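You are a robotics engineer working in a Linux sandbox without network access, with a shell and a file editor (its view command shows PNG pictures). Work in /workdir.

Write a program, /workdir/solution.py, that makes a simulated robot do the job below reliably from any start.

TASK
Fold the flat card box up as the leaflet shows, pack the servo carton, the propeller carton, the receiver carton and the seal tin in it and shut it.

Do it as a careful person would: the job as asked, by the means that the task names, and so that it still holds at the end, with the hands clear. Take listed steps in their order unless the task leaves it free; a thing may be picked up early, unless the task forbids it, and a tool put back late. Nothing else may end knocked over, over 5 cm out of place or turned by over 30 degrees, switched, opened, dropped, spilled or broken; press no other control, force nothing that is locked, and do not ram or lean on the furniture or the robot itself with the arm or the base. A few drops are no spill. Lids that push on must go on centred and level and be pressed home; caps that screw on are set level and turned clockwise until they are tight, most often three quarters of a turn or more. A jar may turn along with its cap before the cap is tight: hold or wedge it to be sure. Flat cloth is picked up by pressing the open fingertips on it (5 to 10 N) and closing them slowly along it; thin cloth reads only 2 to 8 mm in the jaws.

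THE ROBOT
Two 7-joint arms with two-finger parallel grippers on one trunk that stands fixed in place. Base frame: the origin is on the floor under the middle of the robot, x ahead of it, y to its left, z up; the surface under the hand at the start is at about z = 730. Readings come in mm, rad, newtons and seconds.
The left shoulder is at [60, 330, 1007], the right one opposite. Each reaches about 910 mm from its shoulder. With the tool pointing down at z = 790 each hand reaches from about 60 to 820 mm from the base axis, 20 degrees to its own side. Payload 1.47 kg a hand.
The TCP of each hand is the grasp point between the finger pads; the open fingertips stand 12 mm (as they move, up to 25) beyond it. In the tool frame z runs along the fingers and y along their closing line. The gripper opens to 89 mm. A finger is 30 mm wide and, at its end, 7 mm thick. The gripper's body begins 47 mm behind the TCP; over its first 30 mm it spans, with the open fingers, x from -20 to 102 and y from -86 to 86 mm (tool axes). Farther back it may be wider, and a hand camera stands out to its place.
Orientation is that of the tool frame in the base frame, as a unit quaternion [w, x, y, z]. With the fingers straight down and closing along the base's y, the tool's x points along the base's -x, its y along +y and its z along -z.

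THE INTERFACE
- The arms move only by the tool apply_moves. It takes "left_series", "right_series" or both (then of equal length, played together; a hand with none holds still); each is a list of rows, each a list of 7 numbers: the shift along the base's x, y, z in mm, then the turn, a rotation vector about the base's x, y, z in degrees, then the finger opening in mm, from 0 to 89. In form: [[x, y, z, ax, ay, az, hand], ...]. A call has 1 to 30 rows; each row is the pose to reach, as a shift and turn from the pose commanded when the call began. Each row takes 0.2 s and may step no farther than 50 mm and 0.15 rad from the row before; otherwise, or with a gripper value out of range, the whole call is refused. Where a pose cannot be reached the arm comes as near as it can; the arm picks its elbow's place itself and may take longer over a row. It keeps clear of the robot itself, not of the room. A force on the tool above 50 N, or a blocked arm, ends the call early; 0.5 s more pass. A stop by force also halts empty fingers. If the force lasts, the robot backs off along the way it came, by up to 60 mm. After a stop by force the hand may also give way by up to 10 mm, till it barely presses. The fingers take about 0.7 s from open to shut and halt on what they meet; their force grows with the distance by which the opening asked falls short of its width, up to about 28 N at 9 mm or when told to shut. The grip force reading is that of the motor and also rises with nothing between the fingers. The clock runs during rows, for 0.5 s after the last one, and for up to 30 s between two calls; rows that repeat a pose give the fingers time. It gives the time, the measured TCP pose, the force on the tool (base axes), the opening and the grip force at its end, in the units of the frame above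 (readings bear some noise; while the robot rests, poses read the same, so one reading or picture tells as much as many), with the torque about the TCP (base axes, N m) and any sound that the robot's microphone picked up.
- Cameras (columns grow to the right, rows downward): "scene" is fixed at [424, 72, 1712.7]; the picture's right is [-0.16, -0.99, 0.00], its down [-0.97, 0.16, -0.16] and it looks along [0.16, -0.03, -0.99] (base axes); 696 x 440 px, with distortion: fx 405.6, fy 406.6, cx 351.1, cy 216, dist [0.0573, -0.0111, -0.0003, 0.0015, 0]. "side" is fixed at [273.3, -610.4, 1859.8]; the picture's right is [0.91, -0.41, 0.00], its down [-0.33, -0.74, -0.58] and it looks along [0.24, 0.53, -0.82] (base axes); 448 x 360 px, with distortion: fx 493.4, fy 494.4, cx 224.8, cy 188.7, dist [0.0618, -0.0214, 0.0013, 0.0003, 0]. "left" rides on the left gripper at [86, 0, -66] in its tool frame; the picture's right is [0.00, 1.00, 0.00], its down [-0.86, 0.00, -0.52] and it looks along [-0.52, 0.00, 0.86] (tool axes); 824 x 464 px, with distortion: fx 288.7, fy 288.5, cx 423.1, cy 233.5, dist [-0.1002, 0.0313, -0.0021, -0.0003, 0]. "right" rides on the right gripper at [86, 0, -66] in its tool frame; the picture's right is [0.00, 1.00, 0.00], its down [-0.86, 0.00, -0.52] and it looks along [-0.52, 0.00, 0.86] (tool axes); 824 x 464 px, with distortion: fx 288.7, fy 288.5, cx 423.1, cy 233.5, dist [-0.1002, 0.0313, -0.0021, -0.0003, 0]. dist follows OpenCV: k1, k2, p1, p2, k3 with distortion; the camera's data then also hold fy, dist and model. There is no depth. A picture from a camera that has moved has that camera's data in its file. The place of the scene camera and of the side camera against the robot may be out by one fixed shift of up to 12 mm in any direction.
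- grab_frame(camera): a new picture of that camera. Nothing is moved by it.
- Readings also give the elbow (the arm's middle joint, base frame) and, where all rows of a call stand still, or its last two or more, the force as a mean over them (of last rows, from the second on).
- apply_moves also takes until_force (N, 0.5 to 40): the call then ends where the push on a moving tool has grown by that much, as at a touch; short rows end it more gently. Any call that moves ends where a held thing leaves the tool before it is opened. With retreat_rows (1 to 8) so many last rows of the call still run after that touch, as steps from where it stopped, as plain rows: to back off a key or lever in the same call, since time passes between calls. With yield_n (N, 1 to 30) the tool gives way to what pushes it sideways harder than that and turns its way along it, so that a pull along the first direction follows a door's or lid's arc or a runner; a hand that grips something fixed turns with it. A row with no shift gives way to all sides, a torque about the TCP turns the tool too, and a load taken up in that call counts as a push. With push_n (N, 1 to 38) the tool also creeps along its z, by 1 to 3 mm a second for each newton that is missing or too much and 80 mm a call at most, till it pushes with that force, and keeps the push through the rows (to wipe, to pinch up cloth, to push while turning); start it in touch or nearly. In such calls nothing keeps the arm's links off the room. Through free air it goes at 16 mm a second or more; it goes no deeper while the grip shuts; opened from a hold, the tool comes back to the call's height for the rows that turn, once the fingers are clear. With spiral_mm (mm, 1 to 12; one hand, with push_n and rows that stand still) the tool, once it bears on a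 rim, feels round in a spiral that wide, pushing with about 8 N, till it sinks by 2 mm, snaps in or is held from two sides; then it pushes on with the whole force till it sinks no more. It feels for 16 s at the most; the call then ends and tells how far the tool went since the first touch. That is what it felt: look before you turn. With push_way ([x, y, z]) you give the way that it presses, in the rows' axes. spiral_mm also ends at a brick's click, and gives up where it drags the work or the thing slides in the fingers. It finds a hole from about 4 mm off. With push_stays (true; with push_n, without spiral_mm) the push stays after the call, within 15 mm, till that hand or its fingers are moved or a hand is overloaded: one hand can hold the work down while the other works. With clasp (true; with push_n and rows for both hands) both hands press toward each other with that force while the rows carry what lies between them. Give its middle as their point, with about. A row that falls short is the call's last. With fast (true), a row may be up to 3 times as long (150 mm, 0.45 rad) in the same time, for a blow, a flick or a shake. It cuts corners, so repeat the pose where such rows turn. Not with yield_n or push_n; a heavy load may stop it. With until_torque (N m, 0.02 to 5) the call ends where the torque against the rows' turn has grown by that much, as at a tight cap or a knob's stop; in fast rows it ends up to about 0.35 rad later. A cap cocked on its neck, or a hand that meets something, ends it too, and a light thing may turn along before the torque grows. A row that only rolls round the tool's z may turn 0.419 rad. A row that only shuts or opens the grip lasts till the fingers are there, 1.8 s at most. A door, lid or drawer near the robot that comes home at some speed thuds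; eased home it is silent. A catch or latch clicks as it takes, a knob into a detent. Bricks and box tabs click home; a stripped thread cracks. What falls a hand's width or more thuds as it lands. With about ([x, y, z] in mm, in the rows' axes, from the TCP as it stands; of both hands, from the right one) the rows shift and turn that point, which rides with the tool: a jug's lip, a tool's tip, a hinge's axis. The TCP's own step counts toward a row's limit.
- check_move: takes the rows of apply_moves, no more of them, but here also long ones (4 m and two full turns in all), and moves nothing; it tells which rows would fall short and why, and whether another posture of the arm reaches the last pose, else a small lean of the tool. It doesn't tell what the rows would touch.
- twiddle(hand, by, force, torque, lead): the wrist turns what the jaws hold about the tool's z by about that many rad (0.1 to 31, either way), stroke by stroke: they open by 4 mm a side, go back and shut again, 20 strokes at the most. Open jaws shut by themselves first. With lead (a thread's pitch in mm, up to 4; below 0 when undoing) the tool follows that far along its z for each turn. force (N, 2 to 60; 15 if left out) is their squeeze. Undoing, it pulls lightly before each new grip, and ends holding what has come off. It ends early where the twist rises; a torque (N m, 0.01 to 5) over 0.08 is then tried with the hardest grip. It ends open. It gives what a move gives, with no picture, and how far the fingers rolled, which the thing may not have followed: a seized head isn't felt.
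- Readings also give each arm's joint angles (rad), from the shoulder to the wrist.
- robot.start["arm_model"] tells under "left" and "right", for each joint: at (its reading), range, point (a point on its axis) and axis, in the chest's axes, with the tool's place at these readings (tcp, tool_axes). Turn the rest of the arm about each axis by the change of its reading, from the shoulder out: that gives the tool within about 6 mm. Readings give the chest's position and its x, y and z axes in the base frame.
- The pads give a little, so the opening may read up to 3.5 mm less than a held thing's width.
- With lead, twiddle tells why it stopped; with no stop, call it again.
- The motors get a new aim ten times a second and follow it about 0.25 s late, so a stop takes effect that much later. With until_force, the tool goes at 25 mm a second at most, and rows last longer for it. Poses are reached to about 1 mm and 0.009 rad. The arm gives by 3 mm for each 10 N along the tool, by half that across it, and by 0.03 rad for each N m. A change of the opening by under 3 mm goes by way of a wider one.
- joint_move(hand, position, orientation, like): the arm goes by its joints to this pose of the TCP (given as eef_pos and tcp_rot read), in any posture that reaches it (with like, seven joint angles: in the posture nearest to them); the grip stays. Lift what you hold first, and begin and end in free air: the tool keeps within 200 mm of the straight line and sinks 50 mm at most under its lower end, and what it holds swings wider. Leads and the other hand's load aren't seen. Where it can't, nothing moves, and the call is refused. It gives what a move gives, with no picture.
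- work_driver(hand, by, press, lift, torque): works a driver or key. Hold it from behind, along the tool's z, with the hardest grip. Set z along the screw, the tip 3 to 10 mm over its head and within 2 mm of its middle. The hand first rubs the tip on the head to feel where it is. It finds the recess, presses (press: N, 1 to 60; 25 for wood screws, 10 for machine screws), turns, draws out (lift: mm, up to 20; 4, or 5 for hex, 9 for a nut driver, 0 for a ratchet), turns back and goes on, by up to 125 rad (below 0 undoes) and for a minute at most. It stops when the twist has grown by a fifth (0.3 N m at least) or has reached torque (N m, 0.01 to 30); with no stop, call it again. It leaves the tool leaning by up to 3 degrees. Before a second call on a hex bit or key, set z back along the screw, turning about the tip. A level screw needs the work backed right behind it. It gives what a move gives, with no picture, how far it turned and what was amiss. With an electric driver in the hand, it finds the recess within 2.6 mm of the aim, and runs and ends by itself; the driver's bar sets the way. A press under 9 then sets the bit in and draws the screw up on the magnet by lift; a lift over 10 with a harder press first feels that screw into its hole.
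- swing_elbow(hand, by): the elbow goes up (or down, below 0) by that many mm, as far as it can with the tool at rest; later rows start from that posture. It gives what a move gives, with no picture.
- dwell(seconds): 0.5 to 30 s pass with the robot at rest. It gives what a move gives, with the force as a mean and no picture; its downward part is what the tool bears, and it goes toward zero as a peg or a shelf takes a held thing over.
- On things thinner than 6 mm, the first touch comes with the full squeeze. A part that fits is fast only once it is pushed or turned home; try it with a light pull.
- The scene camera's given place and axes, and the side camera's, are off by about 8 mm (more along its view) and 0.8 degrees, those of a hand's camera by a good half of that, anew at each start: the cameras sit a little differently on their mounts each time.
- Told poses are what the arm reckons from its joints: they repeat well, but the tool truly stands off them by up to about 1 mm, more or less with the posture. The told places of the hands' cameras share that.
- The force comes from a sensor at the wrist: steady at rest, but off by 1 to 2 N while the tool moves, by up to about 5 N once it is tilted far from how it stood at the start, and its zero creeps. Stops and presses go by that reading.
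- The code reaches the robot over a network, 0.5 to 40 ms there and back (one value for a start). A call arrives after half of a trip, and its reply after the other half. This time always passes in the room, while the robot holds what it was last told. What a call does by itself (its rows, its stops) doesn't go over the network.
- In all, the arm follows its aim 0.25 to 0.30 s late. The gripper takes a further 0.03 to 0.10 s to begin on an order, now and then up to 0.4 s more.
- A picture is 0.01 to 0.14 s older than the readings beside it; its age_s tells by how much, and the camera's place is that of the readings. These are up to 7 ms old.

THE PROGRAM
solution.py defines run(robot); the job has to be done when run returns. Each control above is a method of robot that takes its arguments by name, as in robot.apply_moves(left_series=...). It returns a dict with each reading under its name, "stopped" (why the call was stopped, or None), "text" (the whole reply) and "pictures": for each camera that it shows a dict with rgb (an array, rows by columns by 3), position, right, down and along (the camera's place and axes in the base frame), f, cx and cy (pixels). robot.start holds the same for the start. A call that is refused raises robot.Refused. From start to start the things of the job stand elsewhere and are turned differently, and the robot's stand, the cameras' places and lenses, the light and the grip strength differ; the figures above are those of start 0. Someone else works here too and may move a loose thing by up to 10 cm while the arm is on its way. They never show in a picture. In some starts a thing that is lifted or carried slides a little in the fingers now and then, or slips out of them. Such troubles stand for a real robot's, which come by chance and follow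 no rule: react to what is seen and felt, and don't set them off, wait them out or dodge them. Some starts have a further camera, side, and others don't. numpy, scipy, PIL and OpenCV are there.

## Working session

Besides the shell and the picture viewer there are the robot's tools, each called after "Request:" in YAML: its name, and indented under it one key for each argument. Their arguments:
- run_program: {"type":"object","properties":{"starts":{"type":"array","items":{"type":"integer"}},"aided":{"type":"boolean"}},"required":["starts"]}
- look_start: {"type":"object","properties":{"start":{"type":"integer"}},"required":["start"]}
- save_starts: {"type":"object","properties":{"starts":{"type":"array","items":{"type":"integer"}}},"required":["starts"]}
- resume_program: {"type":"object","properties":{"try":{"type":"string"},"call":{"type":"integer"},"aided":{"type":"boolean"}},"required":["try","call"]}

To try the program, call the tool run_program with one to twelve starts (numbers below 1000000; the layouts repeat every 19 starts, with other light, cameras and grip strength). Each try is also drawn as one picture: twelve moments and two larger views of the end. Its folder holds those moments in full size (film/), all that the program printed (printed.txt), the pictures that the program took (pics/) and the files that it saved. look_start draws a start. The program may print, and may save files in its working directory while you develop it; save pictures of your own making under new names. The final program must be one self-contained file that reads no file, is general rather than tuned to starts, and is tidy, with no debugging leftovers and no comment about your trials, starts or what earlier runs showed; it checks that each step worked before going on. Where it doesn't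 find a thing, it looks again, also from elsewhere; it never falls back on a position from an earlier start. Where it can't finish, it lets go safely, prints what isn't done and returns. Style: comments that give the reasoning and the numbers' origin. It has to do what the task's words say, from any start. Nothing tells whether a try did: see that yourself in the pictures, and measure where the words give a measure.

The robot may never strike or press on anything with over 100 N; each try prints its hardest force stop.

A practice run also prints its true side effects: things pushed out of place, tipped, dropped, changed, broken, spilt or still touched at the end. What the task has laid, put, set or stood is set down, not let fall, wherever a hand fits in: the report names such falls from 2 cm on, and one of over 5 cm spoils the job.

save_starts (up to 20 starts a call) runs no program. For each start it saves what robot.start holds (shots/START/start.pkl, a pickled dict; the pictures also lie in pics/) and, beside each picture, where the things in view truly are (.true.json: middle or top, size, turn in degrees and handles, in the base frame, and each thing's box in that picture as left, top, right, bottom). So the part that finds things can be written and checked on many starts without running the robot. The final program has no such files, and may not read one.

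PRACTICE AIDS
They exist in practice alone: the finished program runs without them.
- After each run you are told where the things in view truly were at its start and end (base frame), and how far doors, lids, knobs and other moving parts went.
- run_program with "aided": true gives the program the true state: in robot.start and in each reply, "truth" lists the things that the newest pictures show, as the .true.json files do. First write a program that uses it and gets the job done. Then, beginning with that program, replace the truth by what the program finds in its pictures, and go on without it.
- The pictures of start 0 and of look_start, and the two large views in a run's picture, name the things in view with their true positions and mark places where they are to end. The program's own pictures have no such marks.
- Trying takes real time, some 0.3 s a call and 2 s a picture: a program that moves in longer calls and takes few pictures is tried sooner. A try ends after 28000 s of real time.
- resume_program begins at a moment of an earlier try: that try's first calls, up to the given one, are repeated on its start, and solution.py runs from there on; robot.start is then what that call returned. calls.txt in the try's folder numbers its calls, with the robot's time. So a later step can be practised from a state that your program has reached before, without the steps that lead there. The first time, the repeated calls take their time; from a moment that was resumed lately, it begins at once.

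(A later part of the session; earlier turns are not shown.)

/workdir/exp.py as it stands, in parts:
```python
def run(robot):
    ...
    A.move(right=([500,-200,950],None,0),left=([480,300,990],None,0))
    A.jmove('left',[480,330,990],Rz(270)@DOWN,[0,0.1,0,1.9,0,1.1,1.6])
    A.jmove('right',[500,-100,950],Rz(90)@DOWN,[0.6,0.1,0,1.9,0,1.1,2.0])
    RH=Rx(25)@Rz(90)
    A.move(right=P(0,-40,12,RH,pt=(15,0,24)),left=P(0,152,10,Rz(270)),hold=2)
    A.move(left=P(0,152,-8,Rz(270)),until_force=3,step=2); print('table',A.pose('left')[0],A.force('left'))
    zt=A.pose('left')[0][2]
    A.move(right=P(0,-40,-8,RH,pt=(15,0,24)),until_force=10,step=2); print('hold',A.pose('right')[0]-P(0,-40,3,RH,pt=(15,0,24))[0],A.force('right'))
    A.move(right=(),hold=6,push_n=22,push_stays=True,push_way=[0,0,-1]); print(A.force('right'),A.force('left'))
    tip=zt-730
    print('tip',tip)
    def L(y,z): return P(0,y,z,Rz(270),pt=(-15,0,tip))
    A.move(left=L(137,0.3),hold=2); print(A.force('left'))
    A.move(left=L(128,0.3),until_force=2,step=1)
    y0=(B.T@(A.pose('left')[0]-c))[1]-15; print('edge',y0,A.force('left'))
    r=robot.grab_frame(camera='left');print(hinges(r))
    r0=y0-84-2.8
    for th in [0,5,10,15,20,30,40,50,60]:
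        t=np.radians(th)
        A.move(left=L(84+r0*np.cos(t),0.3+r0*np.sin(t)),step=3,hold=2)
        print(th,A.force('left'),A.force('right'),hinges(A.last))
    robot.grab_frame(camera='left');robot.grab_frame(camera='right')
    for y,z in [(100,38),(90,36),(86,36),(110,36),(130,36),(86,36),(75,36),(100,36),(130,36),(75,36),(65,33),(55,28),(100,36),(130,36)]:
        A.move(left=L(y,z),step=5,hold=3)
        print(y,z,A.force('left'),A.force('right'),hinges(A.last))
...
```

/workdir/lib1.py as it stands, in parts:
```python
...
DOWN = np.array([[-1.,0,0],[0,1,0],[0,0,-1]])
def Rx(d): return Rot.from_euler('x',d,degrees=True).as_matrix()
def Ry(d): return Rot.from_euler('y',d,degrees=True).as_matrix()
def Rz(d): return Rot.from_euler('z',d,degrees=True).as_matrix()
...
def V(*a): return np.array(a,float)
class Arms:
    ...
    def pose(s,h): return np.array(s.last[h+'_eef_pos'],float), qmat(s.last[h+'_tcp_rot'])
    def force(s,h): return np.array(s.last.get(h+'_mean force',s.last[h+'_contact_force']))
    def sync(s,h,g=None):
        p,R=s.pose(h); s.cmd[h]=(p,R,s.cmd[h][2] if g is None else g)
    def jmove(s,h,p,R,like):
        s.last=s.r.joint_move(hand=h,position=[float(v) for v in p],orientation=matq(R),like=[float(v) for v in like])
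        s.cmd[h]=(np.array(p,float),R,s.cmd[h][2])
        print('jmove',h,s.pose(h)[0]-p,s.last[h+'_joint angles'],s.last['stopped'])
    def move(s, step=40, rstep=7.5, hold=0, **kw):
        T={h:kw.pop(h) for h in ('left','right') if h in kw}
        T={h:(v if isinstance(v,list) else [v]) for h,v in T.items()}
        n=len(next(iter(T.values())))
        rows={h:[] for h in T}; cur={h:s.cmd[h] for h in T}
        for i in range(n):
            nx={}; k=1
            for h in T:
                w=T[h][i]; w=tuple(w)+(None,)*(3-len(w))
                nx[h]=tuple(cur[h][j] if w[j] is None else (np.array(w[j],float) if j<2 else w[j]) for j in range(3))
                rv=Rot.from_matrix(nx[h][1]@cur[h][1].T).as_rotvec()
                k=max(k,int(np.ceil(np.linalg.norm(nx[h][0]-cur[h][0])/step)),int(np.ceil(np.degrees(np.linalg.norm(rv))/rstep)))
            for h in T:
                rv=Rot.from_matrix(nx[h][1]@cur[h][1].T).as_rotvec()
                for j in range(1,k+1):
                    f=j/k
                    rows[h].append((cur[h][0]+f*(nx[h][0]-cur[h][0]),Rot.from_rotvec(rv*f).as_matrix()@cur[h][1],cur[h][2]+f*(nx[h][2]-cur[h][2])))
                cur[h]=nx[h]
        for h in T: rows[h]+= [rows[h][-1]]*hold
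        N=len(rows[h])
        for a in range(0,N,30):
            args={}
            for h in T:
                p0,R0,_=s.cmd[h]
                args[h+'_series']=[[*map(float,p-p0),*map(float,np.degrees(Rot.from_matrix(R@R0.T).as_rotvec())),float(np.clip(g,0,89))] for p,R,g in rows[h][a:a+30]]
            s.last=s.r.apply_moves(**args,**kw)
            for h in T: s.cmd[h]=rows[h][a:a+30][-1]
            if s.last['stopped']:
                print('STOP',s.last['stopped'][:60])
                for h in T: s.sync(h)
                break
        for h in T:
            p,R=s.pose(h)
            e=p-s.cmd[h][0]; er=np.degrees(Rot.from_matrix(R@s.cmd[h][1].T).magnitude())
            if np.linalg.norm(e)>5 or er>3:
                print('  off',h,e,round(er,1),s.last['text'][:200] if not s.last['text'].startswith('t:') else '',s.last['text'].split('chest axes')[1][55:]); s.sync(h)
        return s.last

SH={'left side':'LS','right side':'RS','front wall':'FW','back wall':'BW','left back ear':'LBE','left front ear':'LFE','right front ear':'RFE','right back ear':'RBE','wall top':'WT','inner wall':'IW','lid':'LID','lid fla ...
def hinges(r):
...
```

Request:
run_program:
  starts: [0]
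  aided: true

```text
start 0: the program ran to its end; ended at 79 s after 38 calls; force stops 0; side effects: spares box is still touched; picture: runs/007_start0/film.png
truly, at the start (base frame, mm): flat card box middle [508.0, 117.0, 731.0], turned -85.0 degrees; servo carton middle [469.0, -164.0, 740.0], turned -42.0 degrees; flat card box inside top [510.0, 117.0, 733.0], turned -85.0 degrees; propeller carton middle [607.0, -109.0, 739.0], turned -103.0 degrees; receiver carton middle [793.0, -35.0, 739.0], turned 106.0 degrees; seal tin middle [678.0, -80.0, 739.0], turned 170.0 degrees; flat card box left side middle [498.0, 225.0, 731.0], turned to 0.0 degrees (shut 90.0, open 0.0); flat card box left front ear middle [396.0, 216.0, 731.0], turned to -0.0 degrees (shut 90.0, open 0.0); flat card box left back ear middle [598.0, 234.0, 731.0], turned to 0.0 degrees (shut 90.0, open 0.0); flat card box front wall middle [408.0, 108.0, 731.0], turned to -0.0 degrees (shut 90.0, open 0.0); blue test plug middle [537.0, 367.0, 736.0], turned 90.0 degrees; flat card box back wall middle [608.0, 126.0, 731.0], turned to -0.0 degrees (shut 90.0, open 0.0); flat card box wall top middle [380.0, 106.0, 731.0], turned to -0.0 degrees (shut 90.0, open 0.0); blue test lead middle [442.0, 391.0, 733.0]; flat card box inner wall middle [353.0, 103.0, 731.0], turned to 0.0 degrees (shut 90.0, open 0.0); blue test plug middle [537.0, 413.0, 736.0], turned 90.0 degrees
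truly, at the end (base frame, mm): flat card box middle [511.0, 120.0, 731.0], turned -85.0 degrees; servo carton middle [469.0, -164.0, 740.0], turned -42.0 degrees; flat card box inside top [512.0, 120.0, 733.0], turned -85.0 degrees; propeller carton middle [607.0, -109.0, 739.0], turned -103.0 degrees; receiver carton middle [793.0, -35.0, 739.0], turned 106.0 degrees; seal tin middle [678.0, -80.0, 739.0], turned 170.0 degrees; flat card box left side middle [501.0, 227.0, 732.0], turned to 0.0 degrees (shut 90.0, open 0.0); flat card box right side middle [521.0, 12.0, 732.0], turned to 0.1 degrees (shut 90.0, open 0.0); flat card box front wall middle [410.0, 111.0, 732.0], turned to 0.0 degrees (shut 90.0, open 0.0); flat card box back wall middle [611.0, 129.0, 731.0], turned to 0.1 degrees (shut 90.0, open 0.0); flat card box left front ear middle [399.0, 218.0, 732.0], turned to -0.0 degrees (shut 90.0, open 0.0); flat card box left back ear middle [601.0, 236.0, 732.0], turned to 0.0 degrees (shut 90.0, open 0.0); blue test plug middle [537.0, 367.0, 736.0], turned 90.0 degrees; flat card box right back ear middle [620.0, 21.0, 732.0], turned to 0.1 degrees (shut 90.0, open 0.0); flat card box right front ear middle [419.0, 3.0, 732.0], turned to 0.0 degrees (shut 90.0, open 0.0); flat card box wall top middle [383.0, 108.0, 732.0], turned to -0.0 degrees (shut 90.0, open 0.0)
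truly, parts that move: flat card box left side turns from 90 (shut) to 0 (open) degrees: 0 at the start, 0 to 7.5 on the way, 0 at the end; flat card box left front ear turns from 90 (shut) to 0 (open) degrees: -0 at the start, -0 to -0 on the way, -0 at the end; flat card box left back ear turns from 90 (shut) to 0 (open) degrees: 0 at the start, 0 to 0 on the way, 0 at the end; flat card box front wall turns from 90 (shut) to 0 (open) degrees: -0 at the start, -0 to -0 on the way, 0 at the end; flat card box back wall turns from 90 (shut) to 0 (open) degrees: -0 at the start, -0 to 0.1 on the way, 0.1 at the end; flat card box wall top turns from 90 (shut) to 0 (open) degrees: -0 at the start, -0 to -0 on the way, -0 at the end; flat card box inner wall turns from 90 (shut) to 0 (open) degrees: 0 at the start, 0 to 0 on the way, -0 at the end; flat card box right side turns from 90 (shut) to 0 (open) degrees: 0 at the start, 0 to 0.1 on the way, 0.1 at the end
jmove left [ 0.  -0.4  0.2] [0.058, -0.18, -0.052, 2.168, -0.01, 1.154, 1.581] None
jmove right [-0.3 -0.2 -0.2] [0.588, 0.103, -0.11, 1.97, 0.012, 1.068, 2.044] None
STOP stopped in row 7 (left hand): the force on the tool changed 
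table [494.6 268.1 754.4] [ 0.4 -0.1  0.3]
STOP stopped in row 9 (right hand): the force on the tool changed
hold [0.4 0.  0.3] [ 0.1 -0.4  1.4]
[-5.5 -5.5 18.6] [-0.1 -0.3  0.2]
tip 24.399999999999977
[-0.3 -0.1  0.3]
STOP stopped in row 6 (left hand): the force on the tool changed 
edge 133.57855554757268 [0.  0.7 0. ]
[510, 119, 731] 5.0 t0 
0 [-1.2  4.2  0.7] [-6.1 -5.7 21.2] [510, 119, 731] 5.0 t0 
5 [-0.6  4.8 -1.1] [-5.1 -4.8 20.6] [510, 119, 731] 5.0 t0 LS=4 
10 [ 0.4  4.9 -1.9] [-5.2 -4.9 21.9] [510, 119, 731] 5.0 t0 LS=8 
15 [-0.2  0.1 -0.3] [-5.  -4.8 21.8] [510, 119, 731] 5.0 t0 
20 [-0.4  0.1 -0.4] [-4.8 -4.7 21.6] [510, 119, 731] 5.0 t0 
30 [-0.2  0.1 -0.2] [-4.8 -4.6 21.6] [510, 119, 731] 5.0 t0 
40 [0.2 0.1 0.1] [-4.7 -4.5 21.5] [510, 119, 731] 5.0 t0 
50 [-0.2 -0.1  0.2] [-4.6 -4.4 21.4] [510, 119, 731] 5.0 t0 
60 [ 0.2  0.2 -0. ] [-4.5 -4.2 21.2] [510, 119, 731] 5.0 t0 
100 38 [-0.1  0.   0.1] [-4.7 -4.5 21.4] [510, 119, 731] 5.0 t0 
90 36 [-0.4  0.1 -0.3] [-4.8 -4.6 21.5] [510, 119, 731] 5.0 t0 
86 36 [-0.5  0.1 -0.2] [-4.7 -4.5 21.5] [510, 119, 731] 5.0 t0 
110 36 [-0.   0.   0.1] [-4.6 -4.3 21.4] [510, 119, 731] 5.0 t0 
130 36 [-0.1  0.1 -0.1] [-4.4 -4.4 21.4] [510, 119, 731] 5.0 t0 
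86 36 [-0.5  0.1 -0.1] [-4.2 -4.1 21.1] [510, 119, 731] 5.0 t0 
75 36 [-0.2 -0.   0.1] [-4.1 -4.  21.1] [510, 119, 731] 5.0 t0 
100 36 [-0.2 -0.1  0.2] [-4. -4. 21.] [510, 119, 731] 5.0 t0 
130 36 [-0.1 -0.1 -0. ] [-3.8 -3.8 21.1] [510, 119, 731] 5.0 t0 
75 36 [ 0.4  0.  -0.2] [-3.7 -3.7 20.9] [511, 119, 731] 5.0 t0 
65 33 [-0.1 -0.3  0.2] [-3.6 -3.6 20.9] [511, 120, 731] 5.0 t0 
55 28 [ 0.1 -0.1 -0. ] [-3.5 -3.5 20.9] [511, 120, 731] 5.0 t0 
100 36 [-0.2 -0.3 -0. ] [-3.5 -3.5 20.7] [511, 120, 731] 5.0 t0 
130 36 [ 0.2 -0.5 -0.3] [-3.5 -3.3 20.6] [511, 120, 731] 5.0 t0 
[511, 120, 731] 5.0 t0
```

```bash
cd /workdir; python3 - <<'E'
s=open('exp.py').read()
s=s.replace("push_n=22","push_n=30")
s=s.replace("r0=y0-84-2.8","r0=y0-84-7").replace("0.3)","0.0)").replace("0.3+","0.0+")
open('exp.py','w').write(s)
E
cat lib1.py exp.py > solution.py
```

```text
(no output)
```

Request:
run_program:
  starts: [0]
  aided: true

```text
start 0: the program ran to its end; ended at 80 s after 38 calls; force stops 1, the hardest at 55 N; side effects: spares box is still touched; picture: runs/008_start0/film.png
truly, at the start (base frame, mm): flat card box middle [508.0, 117.0, 731.0], turned -85.0 degrees; servo carton middle [469.0, -164.0, 740.0], turned -42.0 degrees; flat card box inside top [510.0, 117.0, 733.0], turned -85.0 degrees; propeller carton middle [607.0, -109.0, 739.0], turned -103.0 degrees; receiver carton middle [793.0, -35.0, 739.0], turned 106.0 degrees; seal tin middle [678.0, -80.0, 739.0], turned 170.0 degrees; flat card box left side middle [498.0, 225.0, 731.0], turned to 0.0 degrees (shut 90.0, open 0.0); flat card box left front ear middle [396.0, 216.0, 731.0], turned to -0.0 degrees (shut 90.0, open 0.0); flat card box left back ear middle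 [598.0, 234.0, 731.0], turned to 0.0 degrees (shut 90.0, open 0.0); flat card box front wall middle [408.0, 108.0, 731.0], turned to -0.0 degrees (shut 90.0, open 0.0); blue test plug middle [537.0, 367.0, 736.0], turned 90.0 degrees; flat card box back wall middle [608.0, 126.0, 731.0], turned to -0.0 degrees (shut 90.0, open 0.0); flat card box wall top middle [380.0, 106.0, 731.0], turned to -0.0 degrees (shut 90.0, open 0.0); blue test lead middle [442.0, 391.0, 733.0]; flat card box inner wall middle [353.0, 103.0, 731.0], turned to 0.0 degrees (shut 90.0, open 0.0); blue test plug middle [537.0, 413.0, 736.0], turned 90.0 degrees
truly, at the end (base frame, mm): flat card box middle [514.0, 117.0, 731.0], turned -85.0 degrees; servo carton middle [469.0, -164.0, 740.0], turned -42.0 degrees; flat card box inside top [516.0, 117.0, 733.0], turned -85.0 degrees; propeller carton middle [607.0, -109.0, 739.0], turned -103.0 degrees; receiver carton middle [793.0, -35.0, 739.0], turned 106.0 degrees; seal tin middle [678.0, -80.0, 739.0], turned 170.0 degrees; flat card box left side middle [505.0, 218.0, 748.0], turned to 42.5 degrees (shut 90.0, open 0.0); flat card box right side middle [524.0, 9.0, 732.0], turned to 0.1 degrees (shut 90.0, open 0.0); flat card box front wall middle [414.0, 108.0, 732.0], turned to 0.0 degrees (shut 90.0, open 0.0); flat card box back wall middle [614.0, 126.0, 731.0], turned to 0.0 degrees (shut 90.0, open 0.0); flat card box left front ear middle [403.0, 209.0, 748.0], turned to -0.0 degrees (shut 90.0, open 0.0); flat card box left back ear middle [604.0, 227.0, 748.0], turned to 0.1 degrees (shut 90.0, open 0.0); blue test plug middle [537.0, 367.0, 736.0], turned 90.0 degrees; flat card box right back ear middle [624.0, 19.0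, 732.0], turned to 0.1 degrees (shut 90.0, open 0.0); flat card box right front ear middle [422.0, 0.0, 732.0], turned to 0.0 degrees (shut 90.0, open 0.0); flat card box wall top middle [386.0, 105.0, 732.0], turned to -0.0 degrees (shut 90.0, open 0.0)
truly, parts that move: flat card box left side turns from 90 (shut) to 0 (open) degrees: 0 at the start, 0 to 102.2 on the way, 42.5 at the end; flat card box left front ear turns from 90 (shut) to 0 (open) degrees: -0 at the start, -0 to -0 on the way, -0 at the end; flat card box left back ear turns from 90 (shut) to 0 (open) degrees: 0 at the start, 0 to 0.1 on the way, 0.1 at the end; flat card box front wall turns from 90 (shut) to 0 (open) degrees: -0 at the start, -0 to -0 on the way, 0 at the end; flat card box back wall turns from 90 (shut) to 0 (open) degrees: -0 at the start, -0 to 0.3 on the way, 0 at the end; flat card box wall top turns from 90 (shut) to 0 (open) degrees: -0 at the start, -0 to -0 on the way, -0 at the end; flat card box inner wall turns from 90 (shut) to 0 (open) degrees: 0 at the start, 0 to 0 on the way, -0 at the end; flat card box right side turns from 90 (shut) to 0 (open) degrees: 0 at the start, 0 to 0.1 on the way, 0.1 at the end
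jmove left [0.1 0.6 0.3] [0.007, -0.18, -0.007, 2.168, -0.003, 1.152, 1.576] None
jmove right [0.2 0.3 0.3] [0.611, 0.11, -0.134, 1.96, 0.016, 1.077, 2.04] None
STOP stopped in row 7 (left hand): the force on the tool changed 
table [495.3 268.5 754.5] [ 0.1 -0.3  0.2]
STOP stopped in row 9 (right hand): the force on the tool changed
hold [0.8 0.1 0.4] [-0.1 -0.8  1.4]
[-6.8 -6.7 23.8] [-0.2 -0.1  0.3]
tip 24.5
[-0.4  0.1  0.2]
STOP stopped in row 5 (left hand): the force on the tool changed 
edge 134.24599696062586 [ 0.1  0.9 -0.5]
[510, 119, 731] 5.0 t0 
  off left [-1.   6.7  0.1] 0.6  1.0]]
0 [-3.7 10.7  4.1] [-8.1 -7.4 29.8] [510, 119, 731] 5.0 t0 
5 [-0.4 15.9 -0.2] [-6.2 -9.4 29.6] [512, 117, 731] 5.0 t0 LS=2 
10 [-0.9 16.6 -0.3] [-6.  -9.5 29.5] [512, 117, 731] 5.0 t0 LS=6 
15 [-0.5 16.4 -0.8] [-6.  -9.6 29.6] [513, 116, 731] 5.0 t0 LS=11 
20 [-0.3 16.  -0.6] [-5.9 -9.6 29.6] [513, 116, 731] 5.0 t0 LS=15 
30 [-2.2 17.6  3.3] [-5.8 -9.5 29.4] [513, 116, 731] 5.0 t0 LS=26 
40 [-5.  17.8  7.8] [-5.3 -9.5 29.1] [513, 116, 731] 5.0 t0 LS=37 
50 [-5.8 15.1 12.2] [-5.1 -9.4 28.9] [513, 116, 731] 5.0 t0 LS=51 
  off left [ 1.7 -1.6  6.1] 0.4  001, 1.0]]
60 [-6.  11.2 14.9] [-4.8 -9.2 28.6] [513, 116, 731] 5.0 t0 LS=64 
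  off left [1.9 1.3 6.3] 0.4  .0002, 1.0]]
100 38 [-10.4  15.1  28.7] [-4.6 -9.6 29.2] [513, 116, 731] 5.0 t0 LS=68 
  off left [  3.9 -15.7  10.9] 2.5  .0007, 1.0]]
90 36 [-11.2  -4.9  41.7] [-4.  -9.  29.2] [513, 116, 731] 5.0 t0 LS=102 
STOP stopped in row 3 (left hand): the force on the tool passed i
86 36 [-0.1  0.9 -0.5] [-0.3 -1.8  3.1] [514, 117, 731] 5.0 t0 LS=53 
110 36 [-0.4 -0.   0. ] [-0.5 -1.3  3.8] [514, 117, 731] 5.0 t0 LS=46 
130 36 [ 0.  -0.1 -0.1] [-0.5 -1.2  3.6] [514, 117, 731] 5.0 t0 LS=46 
86 36 [-0.5 -0.3 -0.2] [-0.4 -1.2  3.5] [514, 117, 731] 5.0 t0 LS=45 
75 36 [-0.3 -0.3 -0.1] [-0.4 -1.1  3.5] [514, 117, 731] 5.0 t0 LS=45 
100 36 [ 0.1 -0.3 -0.3] [-0.3 -1.1  3.5] [514, 117, 731] 5.0 t0 LS=45 
130 36 [ 0.1 -0.  -0.5] [-0.3 -1.   3.5] [514, 117, 731] 5.0 t0 LS=45 
75 36 [-0.1 -0.2  0.2] [-0.2 -0.9  3.5] [514, 117, 731] 5.0 t0 LS=45 
65 33 [ 0.1 -0.2  0.1] [-0.1 -0.8  3.5] [514, 117, 731] 5.0 t0 LS=45 
55 28 [-0.1 -0.3  0.2] [-0.1 -0.8  3.5] [514, 117, 731] 5.0 t0 LS=45 
100 36 [-0.2 -0.8  0. ] [-0.2 -0.9  3.4] [514, 117, 731] 5.0 t0 LS=42 
130 36 [-0.3 -0.2 -0.1] [-0.2 -0.8  3.5] [514, 117, 731] 5.0 t0 LS=42 
[514, 117, 731] 5.0 t0 LS=42
```

```bash
cd /workdir; python3 - <<'E'
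s=open('lib1.py').read()
a=s.index("            if np.linalg.norm(e)>5 or er>3:"); b=s.index("        return s.last\n\nSH")if "        return s.last\n\nSH" in s else s.index("        return s.last\n",a)
s=s[:a]+'''            short=[k for k in s.last if k.startswith(h+' hand out of reach')]
            if short:
                print('  short',h,e,round(er,1),s.last[short[0]]); s.sync(h)
'''+s[b:]
open('lib1.py','w').write(s)
E
cat > exp.py <<'E'
def run(robot):
    A=Arms(robot)
    c=V(508,117,730); B=Rz(5)
    def P(x,y,z,R,g=0,pt=(0,0,24.4)):
        R=B@R@DOWN
        return (c+B@V(x,y,z)-R@V(*pt),R,g)
    A.move(right=([500,-200,950],None,0),left=([480,300,990],None,0))
    A.jmove('left',[480,330,990],Rz(270)@DOWN,[0,0.1,0,1.9,0,1.1,1.6])
    A.jmove('right',[500,-100,950],Rz(90)@DOWN,[0.6,0.1,0,1.9,0,1.1,2.0])
    RH=Rx(20)@Rz(90)
    def L(y,z): return P(0,y,z,Rz(270),pt=(-15,0,24.4))
    A.move(right=P(0,-55,8,RH,pt=(15,0,24.4)),left=L(138,8),hold=1)
    A.move(right=P(0,-55,2,RH,pt=(15,0,24.4)),left=L(138,0.2),hold=1)
    A.move(right=(),hold=8,push_n=25,push_stays=True)
    print(A.force('right'),hinges(A.last))
    A.move(left=L(128,0.2),until_force=2,step=1)
    y0=(B.T@(A.pose('left')[0]-c))[1]-15; print('edge',y0,A.force('left'))
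    h=y0-48.4
    def arc(th,r): t=np.radians(th); return L(h+r*np.cos(t),0.2+r*np.sin(t))
    A.move(left=[arc(0,43.4)]+[arc(t,43.4) for t in (4,8,12,16,20,25,30)]+[arc(35,45),arc(40,47)],hold=2)
    print(A.force('left'),hinges(A.last))
    def at(th):
        t=np.radians(th); y=max(48.4*np.cos(t),36*np.cos(t))+1.5*np.sin(t)
        return L(h+y,1.5+min(36*np.sin(t)-1.5*np.cos(t),27 if th<90 else 99))
    A.move(left=at(50),step=4,hold=2); print(A.force('left'),hinges(A.last))
    cur=50
    for mx,T in [(70,0),(90,0),(90,0),(90,20),(110,0),(130,0),(130,0),(130,20),(150,0),(170,0),(170,20)]:
        A.move(left=[at(t) for t in range(cur,mx+1,10)],hold=2); o='%s %s | '%(A.force('left'),hinges(A.last)[-8:])
        if T: A.last=robot.dwell(seconds=T); o+='%s held | '%A.force('left')
        A.move(left=[at(t) for t in range(mx,20,-10)]); o+=hinges(A.last)[-8:]
        for k in (3,10): o+=hinges(robot.dwell(seconds=k))[-8:]
        print(mx,T,o); cur=30
    print(hinges(robot.dwell(seconds=30)),hinges(robot.dwell(seconds=30)))
    robot.grab_frame(camera='left');robot.grab_frame(camera='right')
E
cat lib1.py exp.py > solution.py
```

```text
(no output)
```

Request:
run_program:
  starts: [0]
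  aided: true

```text
start 0: the program ran to its end; ended at 363 s after 60 calls; force stops 0; side effects: spares box is still touched; picture: runs/009_start0/film.png
truly, at the start (base frame, mm): flat card box middle [508.0, 117.0, 731.0], turned -85.0 degrees; servo carton middle [469.0, -164.0, 740.0], turned -42.0 degrees; flat card box inside top [510.0, 117.0, 733.0], turned -85.0 degrees; propeller carton middle [607.0, -109.0, 739.0], turned -103.0 degrees; receiver carton middle [793.0, -35.0, 739.0], turned 106.0 degrees; seal tin middle [678.0, -80.0, 739.0], turned 170.0 degrees; flat card box left side middle [498.0, 225.0, 731.0], turned to 0.0 degrees (shut 90.0, open 0.0); flat card box left front ear middle [396.0, 216.0, 731.0], turned to -0.0 degrees (shut 90.0, open 0.0); flat card box left back ear middle [598.0, 234.0, 731.0], turned to 0.0 degrees (shut 90.0, open 0.0); flat card box front wall middle [408.0, 108.0, 731.0], turned to -0.0 degrees (shut 90.0, open 0.0); blue test plug middle [537.0, 367.0, 736.0], turned 90.0 degrees; flat card box back wall middle [608.0, 126.0, 731.0], turned to -0.0 degrees (shut 90.0, open 0.0); flat card box wall top middle [380.0, 106.0, 731.0], turned to -0.0 degrees (shut 90.0, open 0.0); blue test lead middle [442.0, 391.0, 733.0]; flat card box inner wall middle [353.0, 103.0, 731.0], turned to 0.0 degrees (shut 90.0, open 0.0); blue test plug middle [537.0, 413.0, 736.0], turned 90.0 degrees
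truly, at the end (base frame, mm): flat card box middle [514.0, 126.0, 731.0], turned -85.0 degrees; servo carton middle [469.0, -164.0, 740.0], turned -42.0 degrees; flat card box inside top [515.0, 126.0, 733.0], turned -85.0 degrees; propeller carton middle [607.0, -109.0, 739.0], turned -103.0 degrees; receiver carton middle [793.0, -35.0, 739.0], turned 106.0 degrees; seal tin middle [678.0, -80.0, 739.0], turned 170.0 degrees; flat card box left side middle [504.0, 234.0, 733.0], turned to 4.2 degrees (shut 90.0, open 0.0); flat card box right side middle [523.0, 18.0, 732.0], turned to 0.2 degrees (shut 90.0, open 0.0); flat card box left front ear middle [402.0, 225.0, 733.0], turned to -0.0 degrees (shut 90.0, open 0.0); flat card box back wall middle [614.0, 135.0, 731.0], turned to 0.1 degrees (shut 90.0, open 0.0); flat card box front wall middle [413.0, 117.0, 732.0], turned to 0.0 degrees (shut 90.0, open 0.0); flat card box left back ear middle [604.0, 242.0, 733.0], turned to 0.0 degrees (shut 90.0, open 0.0); blue test plug middle [537.0, 367.0, 736.0], turned 90.0 degrees; flat card box right back ear middle [623.0, 27.0, 732.0], turned to 0.2 degrees (shut 90.0, open 0.0); flat card box right front ear middle [421.0, 9.0, 732.0], turned to 0.0 degrees (shut 90.0, open 0.0); flat card box wall top middle [386.0, 115.0, 732.0], turned to -0.0 degrees (shut 90.0, open 0.0)
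truly, parts that move: flat card box left side turns from 90 (shut) to 0 (open) degrees: 0 at the start, 0 to 4.2 on the way, 4.2 at the end; flat card box left front ear turns from 90 (shut) to 0 (open) degrees: -0 at the start, -0 to -0 on the way, -0 at the end; flat card box left back ear turns from 90 (shut) to 0 (open) degrees: 0 at the start, 0 to 0.1 on the way, 0 at the end; flat card box front wall turns from 90 (shut) to 0 (open) degrees: -0 at the start, -0 to -0 on the way, 0 at the end; flat card box back wall turns from 90 (shut) to 0 (open) degrees: -0 at the start, -0 to 0.1 on the way, 0.1 at the end; flat card box wall top turns from 90 (shut) to 0 (open) degrees: -0 at the start, -0 to -0 on the way, -0 at the end; flat card box inner wall turns from 90 (shut) to 0 (open) degrees: 0 at the start, 0 to 0 on the way, -0 at the end; flat card box right side turns from 90 (shut) to 0 (open) degrees: 0 at the start, 0 to 0.2 on the way, 0.2 at the end
jmove left [-0.4  0.   0.5] [0.049, -0.183, -0.045, 2.169, -0.009, 1.152, 1.576] None
jmove right [-0.2  0.   0. ] [0.63, 0.105, -0.154, 1.967, 0.017, 1.07, 2.04] None
[-4.6 -7.1 20.3] [510, 121, 731] 5.0 t0 
STOP stopped in row 6 (left hand): the force on the tool changed 
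edge 135.50618777104603 [ 0.5  0.7 -0.1]
[-0.2  0.2 -0.2] [511, 121, 731] 5.0 t0 LS=4 
[-0.   0.  -0.1] [511, 121, 731] 5.0 t0 LS=4 
70 0 [-0.5 -0.2 -0.1] t0 LS=4  | t0 LS=4 t0 LS=4 t0 LS=4 
90 0 [-0.1 -0.1  0.1] t0 LS=4  | t0 LS=4 t0 LS=4 t0 LS=4 
90 0 [-0.  -0.3  0.1] t0 LS=4  | t0 LS=4 t0 LS=4 t0 LS=4 
90 20 [-0.3 -0.2 -0.2] t0 LS=4  | [-0.  -0.3  0. ] held | t0 LS=4 t0 LS=4 t0 LS=4 
110 0 [ 0.1 -0.3  0.7] t0 LS=4  | t0 LS=4 t0 LS=4 t0 LS=4 
130 0 [ 0.3 -0.3  0.6] t0 LS=4  | t0 LS=4 t0 LS=4 t0 LS=4 
130 0 [ 0.5 -0.3  0.4] t0 LS=4  | t0 LS=4 t0 LS=4 t0 LS=4 
130 20 [ 0.7 -0.2  0.7] t0 LS=4  | [ 0.6 -0.   0.7] held | t0 LS=4 t0 LS=4 t0 LS=4 
150 0 [ 0.6 -0.9  0.6] t0 LS=4  | t0 LS=4 t0 LS=4 t0 LS=4 
170 0 [ 0.9 -0.5  0.6] t0 LS=4  | t0 LS=4 t0 LS=4 t0 LS=4 
170 20 [ 1.  -1.   0.5] t0 LS=4  | [ 0.9 -0.9  0.6] held | t0 LS=4 t0 LS=4 t0 LS=4 
[514, 126, 731] 5.0 t0 LS=4  [514, 126, 731] 5.0 t0 LS=4
```

```bash
cd /workdir; cat > exp.py <<'E'
def run(robot):
    A=Arms(robot)
    c=V(508,117,730); B=Rz(5)
    def P(x,y,z,R,g=0,pt=(0,0,24.4)):
        R=B@R@DOWN
        return (c+B@V(x,y,z)-R@V(*pt),R,g)
    A.move(right=([500,-200,950],None,0),left=([480,300,990],None,0))
    A.jmove('left',[480,330,990],Rz(180)@DOWN,[0,0.1,0,1.9,0,1.1,0])
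    A.jmove('right',[500,-100,950],Rz(90)@DOWN,[0.6,0.1,0,1.9,0,1.1,2.0])
    RH=Rx(15)@Rz(90)
    def L(y,z): return P(0,y,z,Rz(180),pt=(0,6.5,24.4))
    def tip(): p,R=A.pose('left'); return (B.T@(p+R@V(0,6.5,24.4)-c))[1:]
    A.move(right=P(0,-60,8,RH,pt=(15,0,24.4)),left=L(138,8),hold=1)
    A.move(right=P(0,-60,3,RH,pt=(15,0,24.4)),left=L(138,0.2),hold=1)
    A.move(right=(),hold=8,push_n=25,push_stays=True,push_way=[0.2,0,-1])
    print(A.force('right'),hinges(A.last))
    A.move(left=L(128,0.2),until_force=2,step=1)
    y0=tip()[0]; print('edge',tip(),A.force('left'))
    h=y0-48.4
    def arc(th,r): t=np.radians(th); return L(h+r*np.cos(t),0.2+r*np.sin(t))
    for t,r in [(0,43.4),(6,43.4),(12,43.4),(18,43.4),(24,44),(30,44),(35,45),(40,46)]:
        A.move(left=arc(t,r),hold=1,step=2)
        print(t,tip(),A.force('left'),hinges(A.last))
    def at(th):
        t=np.radians(th); y=max(48.4*np.cos(t)+(6 if th<100 else 0),36*np.cos(t))+1.5*np.sin(t)
        return L(h+y,1.5+min(36*np.sin(t)-1.5*np.cos(t),27 if th<90 else 99))
    A.move(left=at(50),step=4,hold=2); print(A.force('left'),hinges(A.last))
    if 'LS=5' not in hinges(A.last) and 'LS=4' not in hinges(A.last): return
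    cur=50
    for mx,T in [(70,0),(90,0),(90,0),(90,20),(110,0),(130,0),(130,0),(130,20),(150,0),(170,0),(170,20)]:
        A.move(left=[at(t) for t in range(cur,mx+1,10)],hold=2); o='%s %s | '%(A.force('left'),hinges(A.last)[-7:])
        if T: A.last=robot.dwell(seconds=T); o+='%s held | '%A.force('left')
        A.move(left=[at(t) for t in range(mx,20,-10)]); o+=hinges(A.last)[-7:]
        for k in (3,10): o+=hinges(robot.dwell(seconds=k))[-7:]
        print(mx,T,o); cur=30
    print(hinges(robot.dwell(seconds=30)),hinges(robot.dwell(seconds=30)))
    robot.grab_frame(camera='left');robot.grab_frame(camera='right')
E
cat lib1.py exp.py > solution.py
```

```text
(no output)
```

Request:
run_program:
  starts: [0]
  aided: true

```text
start 0: the program ran to its end; ended at 30 s after 16 calls; force stops 0; side effects: spares box is still touched; picture: runs/010_start0/film.png
truly, at the start (base frame, mm): flat card box middle [508.0, 117.0, 731.0], turned -85.0 degrees; servo carton middle [469.0, -164.0, 740.0], turned -42.0 degrees; flat card box inside top [510.0, 117.0, 733.0], turned -85.0 degrees; propeller carton middle [607.0, -109.0, 739.0], turned -103.0 degrees; receiver carton middle [793.0, -35.0, 739.0], turned 106.0 degrees; seal tin middle [678.0, -80.0, 739.0], turned 170.0 degrees; flat card box left side middle [498.0, 225.0, 731.0], turned to 0.0 degrees (shut 90.0, open 0.0); flat card box left front ear middle [396.0, 216.0, 731.0], turned to -0.0 degrees (shut 90.0, open 0.0); flat card box left back ear middle [598.0, 234.0, 731.0], turned to 0.0 degrees (shut 90.0, open 0.0); flat card box front wall middle [408.0, 108.0, 731.0], turned to -0.0 degrees (shut 90.0, open 0.0); blue test plug middle [537.0, 367.0, 736.0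], turned 90.0 degrees; flat card box back wall middle [608.0, 126.0, 731.0], turned to -0.0 degrees (shut 90.0, open 0.0); flat card box wall top middle [380.0, 106.0, 731.0], turned to -0.0 degrees (shut 90.0, open 0.0); blue test lead middle [442.0, 391.0, 733.0]; flat card box inner wall middle [353.0, 103.0, 731.0], turned to 0.0 degrees (shut 90.0, open 0.0); blue test plug middle [537.0, 413.0, 736.0], turned 90.0 degrees
truly, at the end (base frame, mm): flat card box middle [512.0, 120.0, 731.0], turned -85.0 degrees; servo carton middle [469.0, -164.0, 740.0], turned -42.0 degrees; flat card box inside top [514.0, 120.0, 733.0], turned -85.0 degrees; propeller carton middle [607.0, -109.0, 739.0], turned -103.0 degrees; receiver carton middle [793.0, -35.0, 739.0], turned 106.0 degrees; seal tin middle [678.0, -80.0, 739.0], turned 170.0 degrees; flat card box left side middle [502.0, 228.0, 732.0], turned to 0.0 degrees (shut 90.0, open 0.0); flat card box right side middle [522.0, 12.0, 732.0], turned to 0.2 degrees (shut 90.0, open 0.0); flat card box left front ear middle [400.0, 218.0, 732.0], turned to 0.0 degrees (shut 90.0, open 0.0); flat card box back wall middle [613.0, 129.0, 731.0], turned to 0.1 degrees (shut 90.0, open 0.0); flat card box left back ear middle [602.0, 237.0, 732.0], turned to 0.1 degrees (shut 90.0, open 0.0); flat card box front wall middle [412.0, 111.0, 732.0], turned to 0.0 degrees (shut 90.0, open 0.0); flat card box right back ear middle [622.0, 22.0, 732.0], turned to 0.1 degrees (shut 90.0, open 0.0); flat card box right front ear middle [420.0, 3.0, 732.0], turned to 0.0 degrees (shut 90.0, open 0.0); blue test plug middle [537.0, 367.0, 736.0], turned 90.0 degrees; flat card box wall top middle [385.0, 108.0, 732.0], turned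 to -0.0 degrees (shut 90.0, open 0.0)
truly, parts that move: flat card box left side turns from 90 (shut) to 0 (open) degrees: 0 at the start, -0.1 to 0 on the way, 0 at the end; flat card box left front ear turns from 90 (shut) to 0 (open) degrees: -0 at the start, -0 to -0 on the way, 0 at the end; flat card box left back ear turns from 90 (shut) to 0 (open) degrees: 0 at the start, 0 to 0.1 on the way, 0.1 at the end; flat card box front wall turns from 90 (shut) to 0 (open) degrees: -0 at the start, -0 to -0 on the way, 0 at the end; flat card box back wall turns from 90 (shut) to 0 (open) degrees: -0 at the start, -0 to 0.1 on the way, 0.1 at the end; flat card box wall top turns from 90 (shut) to 0 (open) degrees: -0 at the start, -0 to -0 on the way, -0 at the end; flat card box inner wall turns from 90 (shut) to 0 (open) degrees: 0 at the start, 0 to 0 on the way, 0 at the end; flat card box right side turns from 90 (shut) to 0 (open) degrees: 0 at the start, 0 to 0.2 on the way, 0.2 at the end
jmove left [-0.4  0.4 -0.3] [0.024, -0.178, -0.023, 2.166, -0.005, 1.155, 0.003] None
jmove right [ 0.2  0.5 -0.5] [0.597, 0.106, -0.119, 1.965, 0.014, 1.072, 2.046] None
[-6.4 -4.2 19.9] [511, 119, 731] 5.0 t0 
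STOP stopped in row 7 (left hand): the force on the tool changed 
edge [133.1   2.1] [-0.3 -1.6  2.5]
0 [131.4   1.7] [-1.9  4.1  7.7] [512, 120, 731] 5.0 t0 
6 [128.    2.8] [-0.5  0.1  0.4] [512, 120, 731] 5.0 t0 
12 [127.7   7.7] [-0.5  0.1 -0.2] [512, 120, 731] 5.0 t0 
18 [126.2  11.4] [-0.1  0.1 -0.1] [512, 120, 731] 5.0 t0 
24 [125.5  17. ] [-0.5  0.1 -0.4] [512, 120, 731] 5.0 t0 
30 [122.9  20.6] [-0.6 -0.3 -0.2] [512, 120, 731] 5.0 t0 
35 [121.7  24.4] [ 0.1 -0.1  0. ] [512, 120, 731] 5.0 t0 
40 [120.2  28.2] [-0.3 -0.1 -0.1] [512, 120, 731] 5.0 t0 
[-0.3 -0.3 -0.1] [512, 120, 731] 5.0 t0
```

```bash
cd /workdir; python3 - <<'E'
s=open('lib1.py').read()
s=s.replace('''            for h in T: s.cmd[h]=rows[h][a:a+30][-1]
''','''            old=dict(s.cmd)
            for h in T: s.cmd[h]=rows[h][a:a+30][-1]
''')
s=s.replace('''                for h in T: s.sync(h)
                break''','''                for h in T:
                    if "row's line" in s.last['stopped']:
                        k=int(s.last['stopped'].split()[3])-1
                        L=[old[h]]+rows[h][a:a+30]; p=s.pose(h)[0]; best=None
                        for i in range(max(0,k-3),min(k+1,len(L)-1)):
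                            d=L[i+1][0]-L[i][0]; f=np.clip((p-L[i][0])@d/max(d@d,1e-9),0,1); q=L[i][0]+f*d
                            if best is None or np.linalg.norm(q-p)<best[0]: best=(np.linalg.norm(q-p),q,L[i+1][1],L[i+1][2])
                        s.cmd[h]=best[1:]
                    else: s.sync(h)
                break''')
s+='''
def tipz(w): return 24.4-53.9+np.sqrt(54.7**2-(w/2-9.5)**2)
'''
open('lib1.py','w').write(s)
E
cat > exp.py <<'E'
def run(robot):
    A=Arms(robot)
    c=V(508,117,730); B=Rz(5)
    def P(x,y,z,R,g=0,pt=(0,0,24.4)):
        R=B@R@DOWN
        return (c+B@V(x,y,z)-R@V(*pt),R,g)
    A.move(right=([500,-200,950],None,0),left=([480,300,990],None,0))
    A.jmove('left',[480,330,990],Rz(180)@DOWN,[0,0.1,0,1.9,0,1.1,0])
    A.jmove('right',[500,-100,950],Rz(90)@DOWN,[0.6,0.1,0,1.9,0,1.1,2.0])
    RH=Rx(20)@Rz(90); W=70; pt=V(0,-W/2,tipz(W))
    def L(y,z): return P(0,y,z,Rx(-4.5)@Rz(180),W,pt=pt)
    def tip(): p,R=A.pose('left'); return (B.T@(p+R@pt-c))[1:]
    A.move(right=P(0,-60,8,RH,pt=(15,0,24.4)),left=L(140,8),hold=1)
    A.move(left=L(140,-5),until_force=3,step=2); z0=tip()[1]; print('table',tip())
    A.move(right=P(0,-60,3,RH,pt=(15,0,24.4)),left=L(140,z0+0.2),hold=1)
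    A.move(right=(),hold=8,push_n=25,push_stays=True)
    print(A.force('right'),hinges(A.last))
    A.move(left=L(128,z0+0.2),until_force=3,step=1)
    y0=tip()[0]; print('edge',tip(),A.force('left'))
    h=y0-48.4
    def arc(th,r): t=np.radians(th); return L(h+r*np.cos(t),z0+0.2+r*np.sin(t))
    for t,r in [(0,44),(6,44),(12,44),(18,44),(24,44),(30,44),(35,45),(40,46)]:
        A.move(left=arc(t,r),hold=1,step=2)
        print(t,tip(),A.force('left'),hinges(A.last))
    A.move(left=[L(h+40,28),L(h+70,28),L(h+70,60)],hold=1); print(hinges(A.last))
    A.move(left=(A.cmd['left'][0]+V(0,60,20),None,0))
    A.move(left=P(0,h+60,20,Rz(270),0,pt=(-15,0,24.4)),hold=2); print(hinges(A.last))
    def L(y,z): return P(0,y,z,Rz(270),0,pt=(-15,0,24.4))
    if 'LS=' not in hinges(A.last): return
    A.move(left=[L(h+55,2),L(h+46,2),L(h+44,16),L(h+40,20)],step=5)
    def at(th):
        t=np.radians(th); y=max(48.4*np.cos(t),36*np.cos(t))+1.5*np.sin(t)
        return L(h+y,1.5+min(36*np.sin(t)-1.5*np.cos(t),27 if th<90 else 99))
    A.move(left=at(50),step=4,hold=2); print(A.force('left'),hinges(A.last))
    if 'LS=5' not in hinges(A.last) and 'LS=4' not in hinges(A.last): return
    cur=50
    for mx,T in [(70,0),(90,0),(90,0),(90,20),(110,0),(130,0),(130,0),(130,20),(150,0),(170,0),(170,20)]:
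        A.move(left=[at(t) for t in range(cur,mx+1,10)],hold=2); o='%s %s | '%(A.force('left'),hinges(A.last)[-7:])
        if T: A.last=robot.dwell(seconds=T); o+='%s held | '%A.force('left')
        A.move(left=[at(t) for t in range(mx,20,-10)]); o+=hinges(A.last)[-7:]
        for k in (3,10): o+=hinges(robot.dwell(seconds=k))[-7:]
        print(mx,T,o); cur=30
    print(hinges(robot.dwell(seconds=30)),hinges(robot.dwell(seconds=30)))
    robot.grab_frame(camera='left');robot.grab_frame(camera='right')
E
cat lib1.py exp.py > solution.py
```

```text
(no output)
```

Request:
run_program:
  starts: [0]
  aided: true

```text
start 0: the program ran to its end; ended at 38 s after 19 calls; force stops 0; side effects: spares box is still touched; picture: runs/011_start0/film.png
truly, at the start (base frame, mm): flat card box middle [508.0, 117.0, 731.0], turned -85.0 degrees; servo carton middle [469.0, -164.0, 740.0], turned -42.0 degrees; flat card box inside top [510.0, 117.0, 733.0], turned -85.0 degrees; propeller carton middle [607.0, -109.0, 739.0], turned -103.0 degrees; receiver carton middle [793.0, -35.0, 739.0], turned 106.0 degrees; seal tin middle [678.0, -80.0, 739.0], turned 170.0 degrees; flat card box left side middle [498.0, 225.0, 731.0], turned to 0.0 degrees (shut 90.0, open 0.0); flat card box left front ear middle [396.0, 216.0, 731.0], turned to -0.0 degrees (shut 90.0, open 0.0); flat card box left back ear middle [598.0, 234.0, 731.0], turned to 0.0 degrees (shut 90.0, open 0.0); flat card box front wall middle [408.0, 108.0, 731.0], turned to -0.0 degrees (shut 90.0, open 0.0); blue test plug middle [537.0, 367.0, 736.0], turned 90.0 degrees; flat card box back wall middle [608.0, 126.0, 731.0], turned to -0.0 degrees (shut 90.0, open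 0.0); flat card box wall top middle [380.0, 106.0, 731.0], turned to -0.0 degrees (shut 90.0, open 0.0); blue test lead middle [442.0, 391.0, 733.0]; flat card box inner wall middle [353.0, 103.0, 731.0], turned to 0.0 degrees (shut 90.0, open 0.0); blue test plug middle [537.0, 413.0, 736.0], turned 90.0 degrees
truly, at the end (base frame, mm): flat card box middle [511.0, 122.0, 731.0], turned -85.0 degrees; servo carton middle [469.0, -164.0, 740.0], turned -42.0 degrees; flat card box inside top [513.0, 122.0, 733.0], turned -85.0 degrees; propeller carton middle [607.0, -109.0, 739.0], turned -103.0 degrees; receiver carton middle [793.0, -35.0, 739.0], turned 106.0 degrees; seal tin middle [678.0, -80.0, 739.0], turned 170.0 degrees; flat card box right side middle [521.0, 14.0, 731.0], turned to 0.1 degrees (shut 90.0, open 0.0); flat card box left side middle [502.0, 230.0, 732.0], turned to 0.0 degrees (shut 90.0, open 0.0); blue test plug middle [537.0, 367.0, 736.0], turned 90.0 degrees; flat card box right back ear middle [621.0, 24.0, 731.0], turned to 0.1 degrees (shut 90.0, open 0.0); flat card box back wall middle [612.0, 131.0, 731.0], turned to 0.1 degrees (shut 90.0, open 0.0); flat card box front wall middle [411.0, 113.0, 732.0], turned to 0.0 degrees (shut 90.0, open 0.0); flat card box left front ear middle [400.0, 220.0, 732.0], turned to 0.0 degrees (shut 90.0, open 0.0); flat card box right front ear middle [419.0, 5.0, 732.0], turned to 0.0 degrees (shut 90.0, open 0.0); flat card box left back ear middle [602.0, 239.0, 732.0], turned to 0.1 degrees (shut 90.0, open 0.0); blue test lead middle [442.0, 391.0, 733.0]
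truly, parts that move: flat card box left side turns from 90 (shut) to 0 (open) degrees: 0 at the start, 0 to 0 on the way, 0 at the end; flat card box left front ear turns from 90 (shut) to 0 (open) degrees: -0 at the start, -0 to -0 on the way, 0 at the end; flat card box left back ear turns from 90 (shut) to 0 (open) degrees: 0 at the start, 0 to 0.1 on the way, 0.1 at the end; flat card box front wall turns from 90 (shut) to 0 (open) degrees: -0 at the start, -0 to -0 on the way, 0 at the end; flat card box back wall turns from 90 (shut) to 0 (open) degrees: -0 at the start, -0 to 0.1 on the way, 0.1 at the end; flat card box wall top turns from 90 (shut) to 0 (open) degrees: -0 at the start, -0 to -0 on the way, -0 at the end; flat card box inner wall turns from 90 (shut) to 0 (open) degrees: 0 at the start, 0 to 0 on the way, -0 at the end; flat card box right side turns from 90 (shut) to 0 (open) degrees: 0 at the start, 0 to 0.1 on the way, 0.1 at the end
jmove left [ 0.   0.5 -0.2] [0.03, -0.18, -0.028, 2.168, -0.005, 1.152, 0.005] None
jmove right [ 0.  -0.1  0. ] [0.583, 0.106, -0.106, 1.965, 0.014, 1.073, 2.039] None
STOP stopped in row 7 (left hand): the force on the tool changed 
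table [139.8   0.1]
[-4.3 -7.2 19.8] [511, 121, 731] 5.0 t0 
STOP stopped in row 8 (left hand): the force on the tool changed 
edge [134.8   1.7] [-1.1  0.   2.7]
0 [132.5   2.4] [-0.7  2.4  4. ] [511, 121, 731] 5.0 t0 
6 [130.2   5.7] [ 0.  -0.5  0. ] [511, 121, 731] 5.0 t0 
12 [130.1   9.2] [-0.2 -0.5  0. ] [511, 121, 731] 5.0 t0 
18 [128.4  13.5] [-0.5 -0.2  0. ] [511, 121, 731] 5.0 t0 
24 [126.8  18.3] [ 0.1 -0.1  0. ] [511, 121, 731] 5.0 t0 
30 [124.9  22.3] [-0.2 -0.4  0. ] [511, 122, 731] 5.0 t0 
35 [123.   26.5] [-0.5 -0.2 -0.2] [511, 122, 731] 5.0 t0 
40 [121.8  30.4] [-0.1 -0.1  0. ] [511, 122, 731] 5.0 t0 
[511, 122, 731] 5.0 t0 
[511, 122, 731] 5.0 t0
```

```bash
cd /workdir; cat > exp.py <<'E'
def run(robot):
    A=Arms(robot)
    A.move(right=([500,-200,950],None,0),left=([480,300,990],None,0))
    A.jmove('right',[420,-70,900],Rz(180)@DOWN,[0.6,0.1,0,1.9,0,1.1,0.5])
    c=V(410,-75,730)
    for ax,ts in (('x',[0,5,10,20,30,40,50,-10,-30]),('y',[0,5,10,20,30,45,-10,-20,-30,-45])):
        o=[]
        for t in ts:
            R=(Rx(t) if ax=='x' else Ry(t))@Rz(180)@DOWN
            d=R.T@V(0,0,-1)
            pt=V(15*np.sign(round(d[0],3)),6.5*np.sign(round(d[1],3)),24.4)
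            A.move(right=[(A.cmd['right'][0]+V(0,0,10),),(c+V(0,0,14)-R@pt,R),(c+V(0,0,5)-R@pt,R)])
            A.move(right=(c+V(0,0,-6)-R@pt,R),until_force=2,step=1)
            p,Rm=A.pose('right'); o.append((t,round(float((p+Rm@pt)[2]-730),2),round(float(A.force('right')[2]),1)))
        print(ax,o)
    o=[]
    R=Rz(180)@DOWN
    for w in (0,10,20,30,45,60,70,80,89):
        A.move(right=[(A.cmd['right'][0]+V(0,0,15),),(c+V(0,0,40),R,w)],hold=3)
        A.move(right=(c+V(0,0,tipz(w)+3),R,w))
        A.move(right=(c+V(0,0,tipz(w)-6),R),until_force=2,step=1)
        o.append((w,round(float(A.pose('right')[0][2]-730-tipz(w)),2)))
    print(o)
E
sed -i "s/print('STOP',s.last\['stopped'\]\[:60\])/'row.s line' and (\"as much as was asked\" in s.last['stopped'] or print('STOP',s.last['stopped'][:120]))/" lib1.py
cat lib1.py exp.py > solution.py
```

```text
(no output)
```

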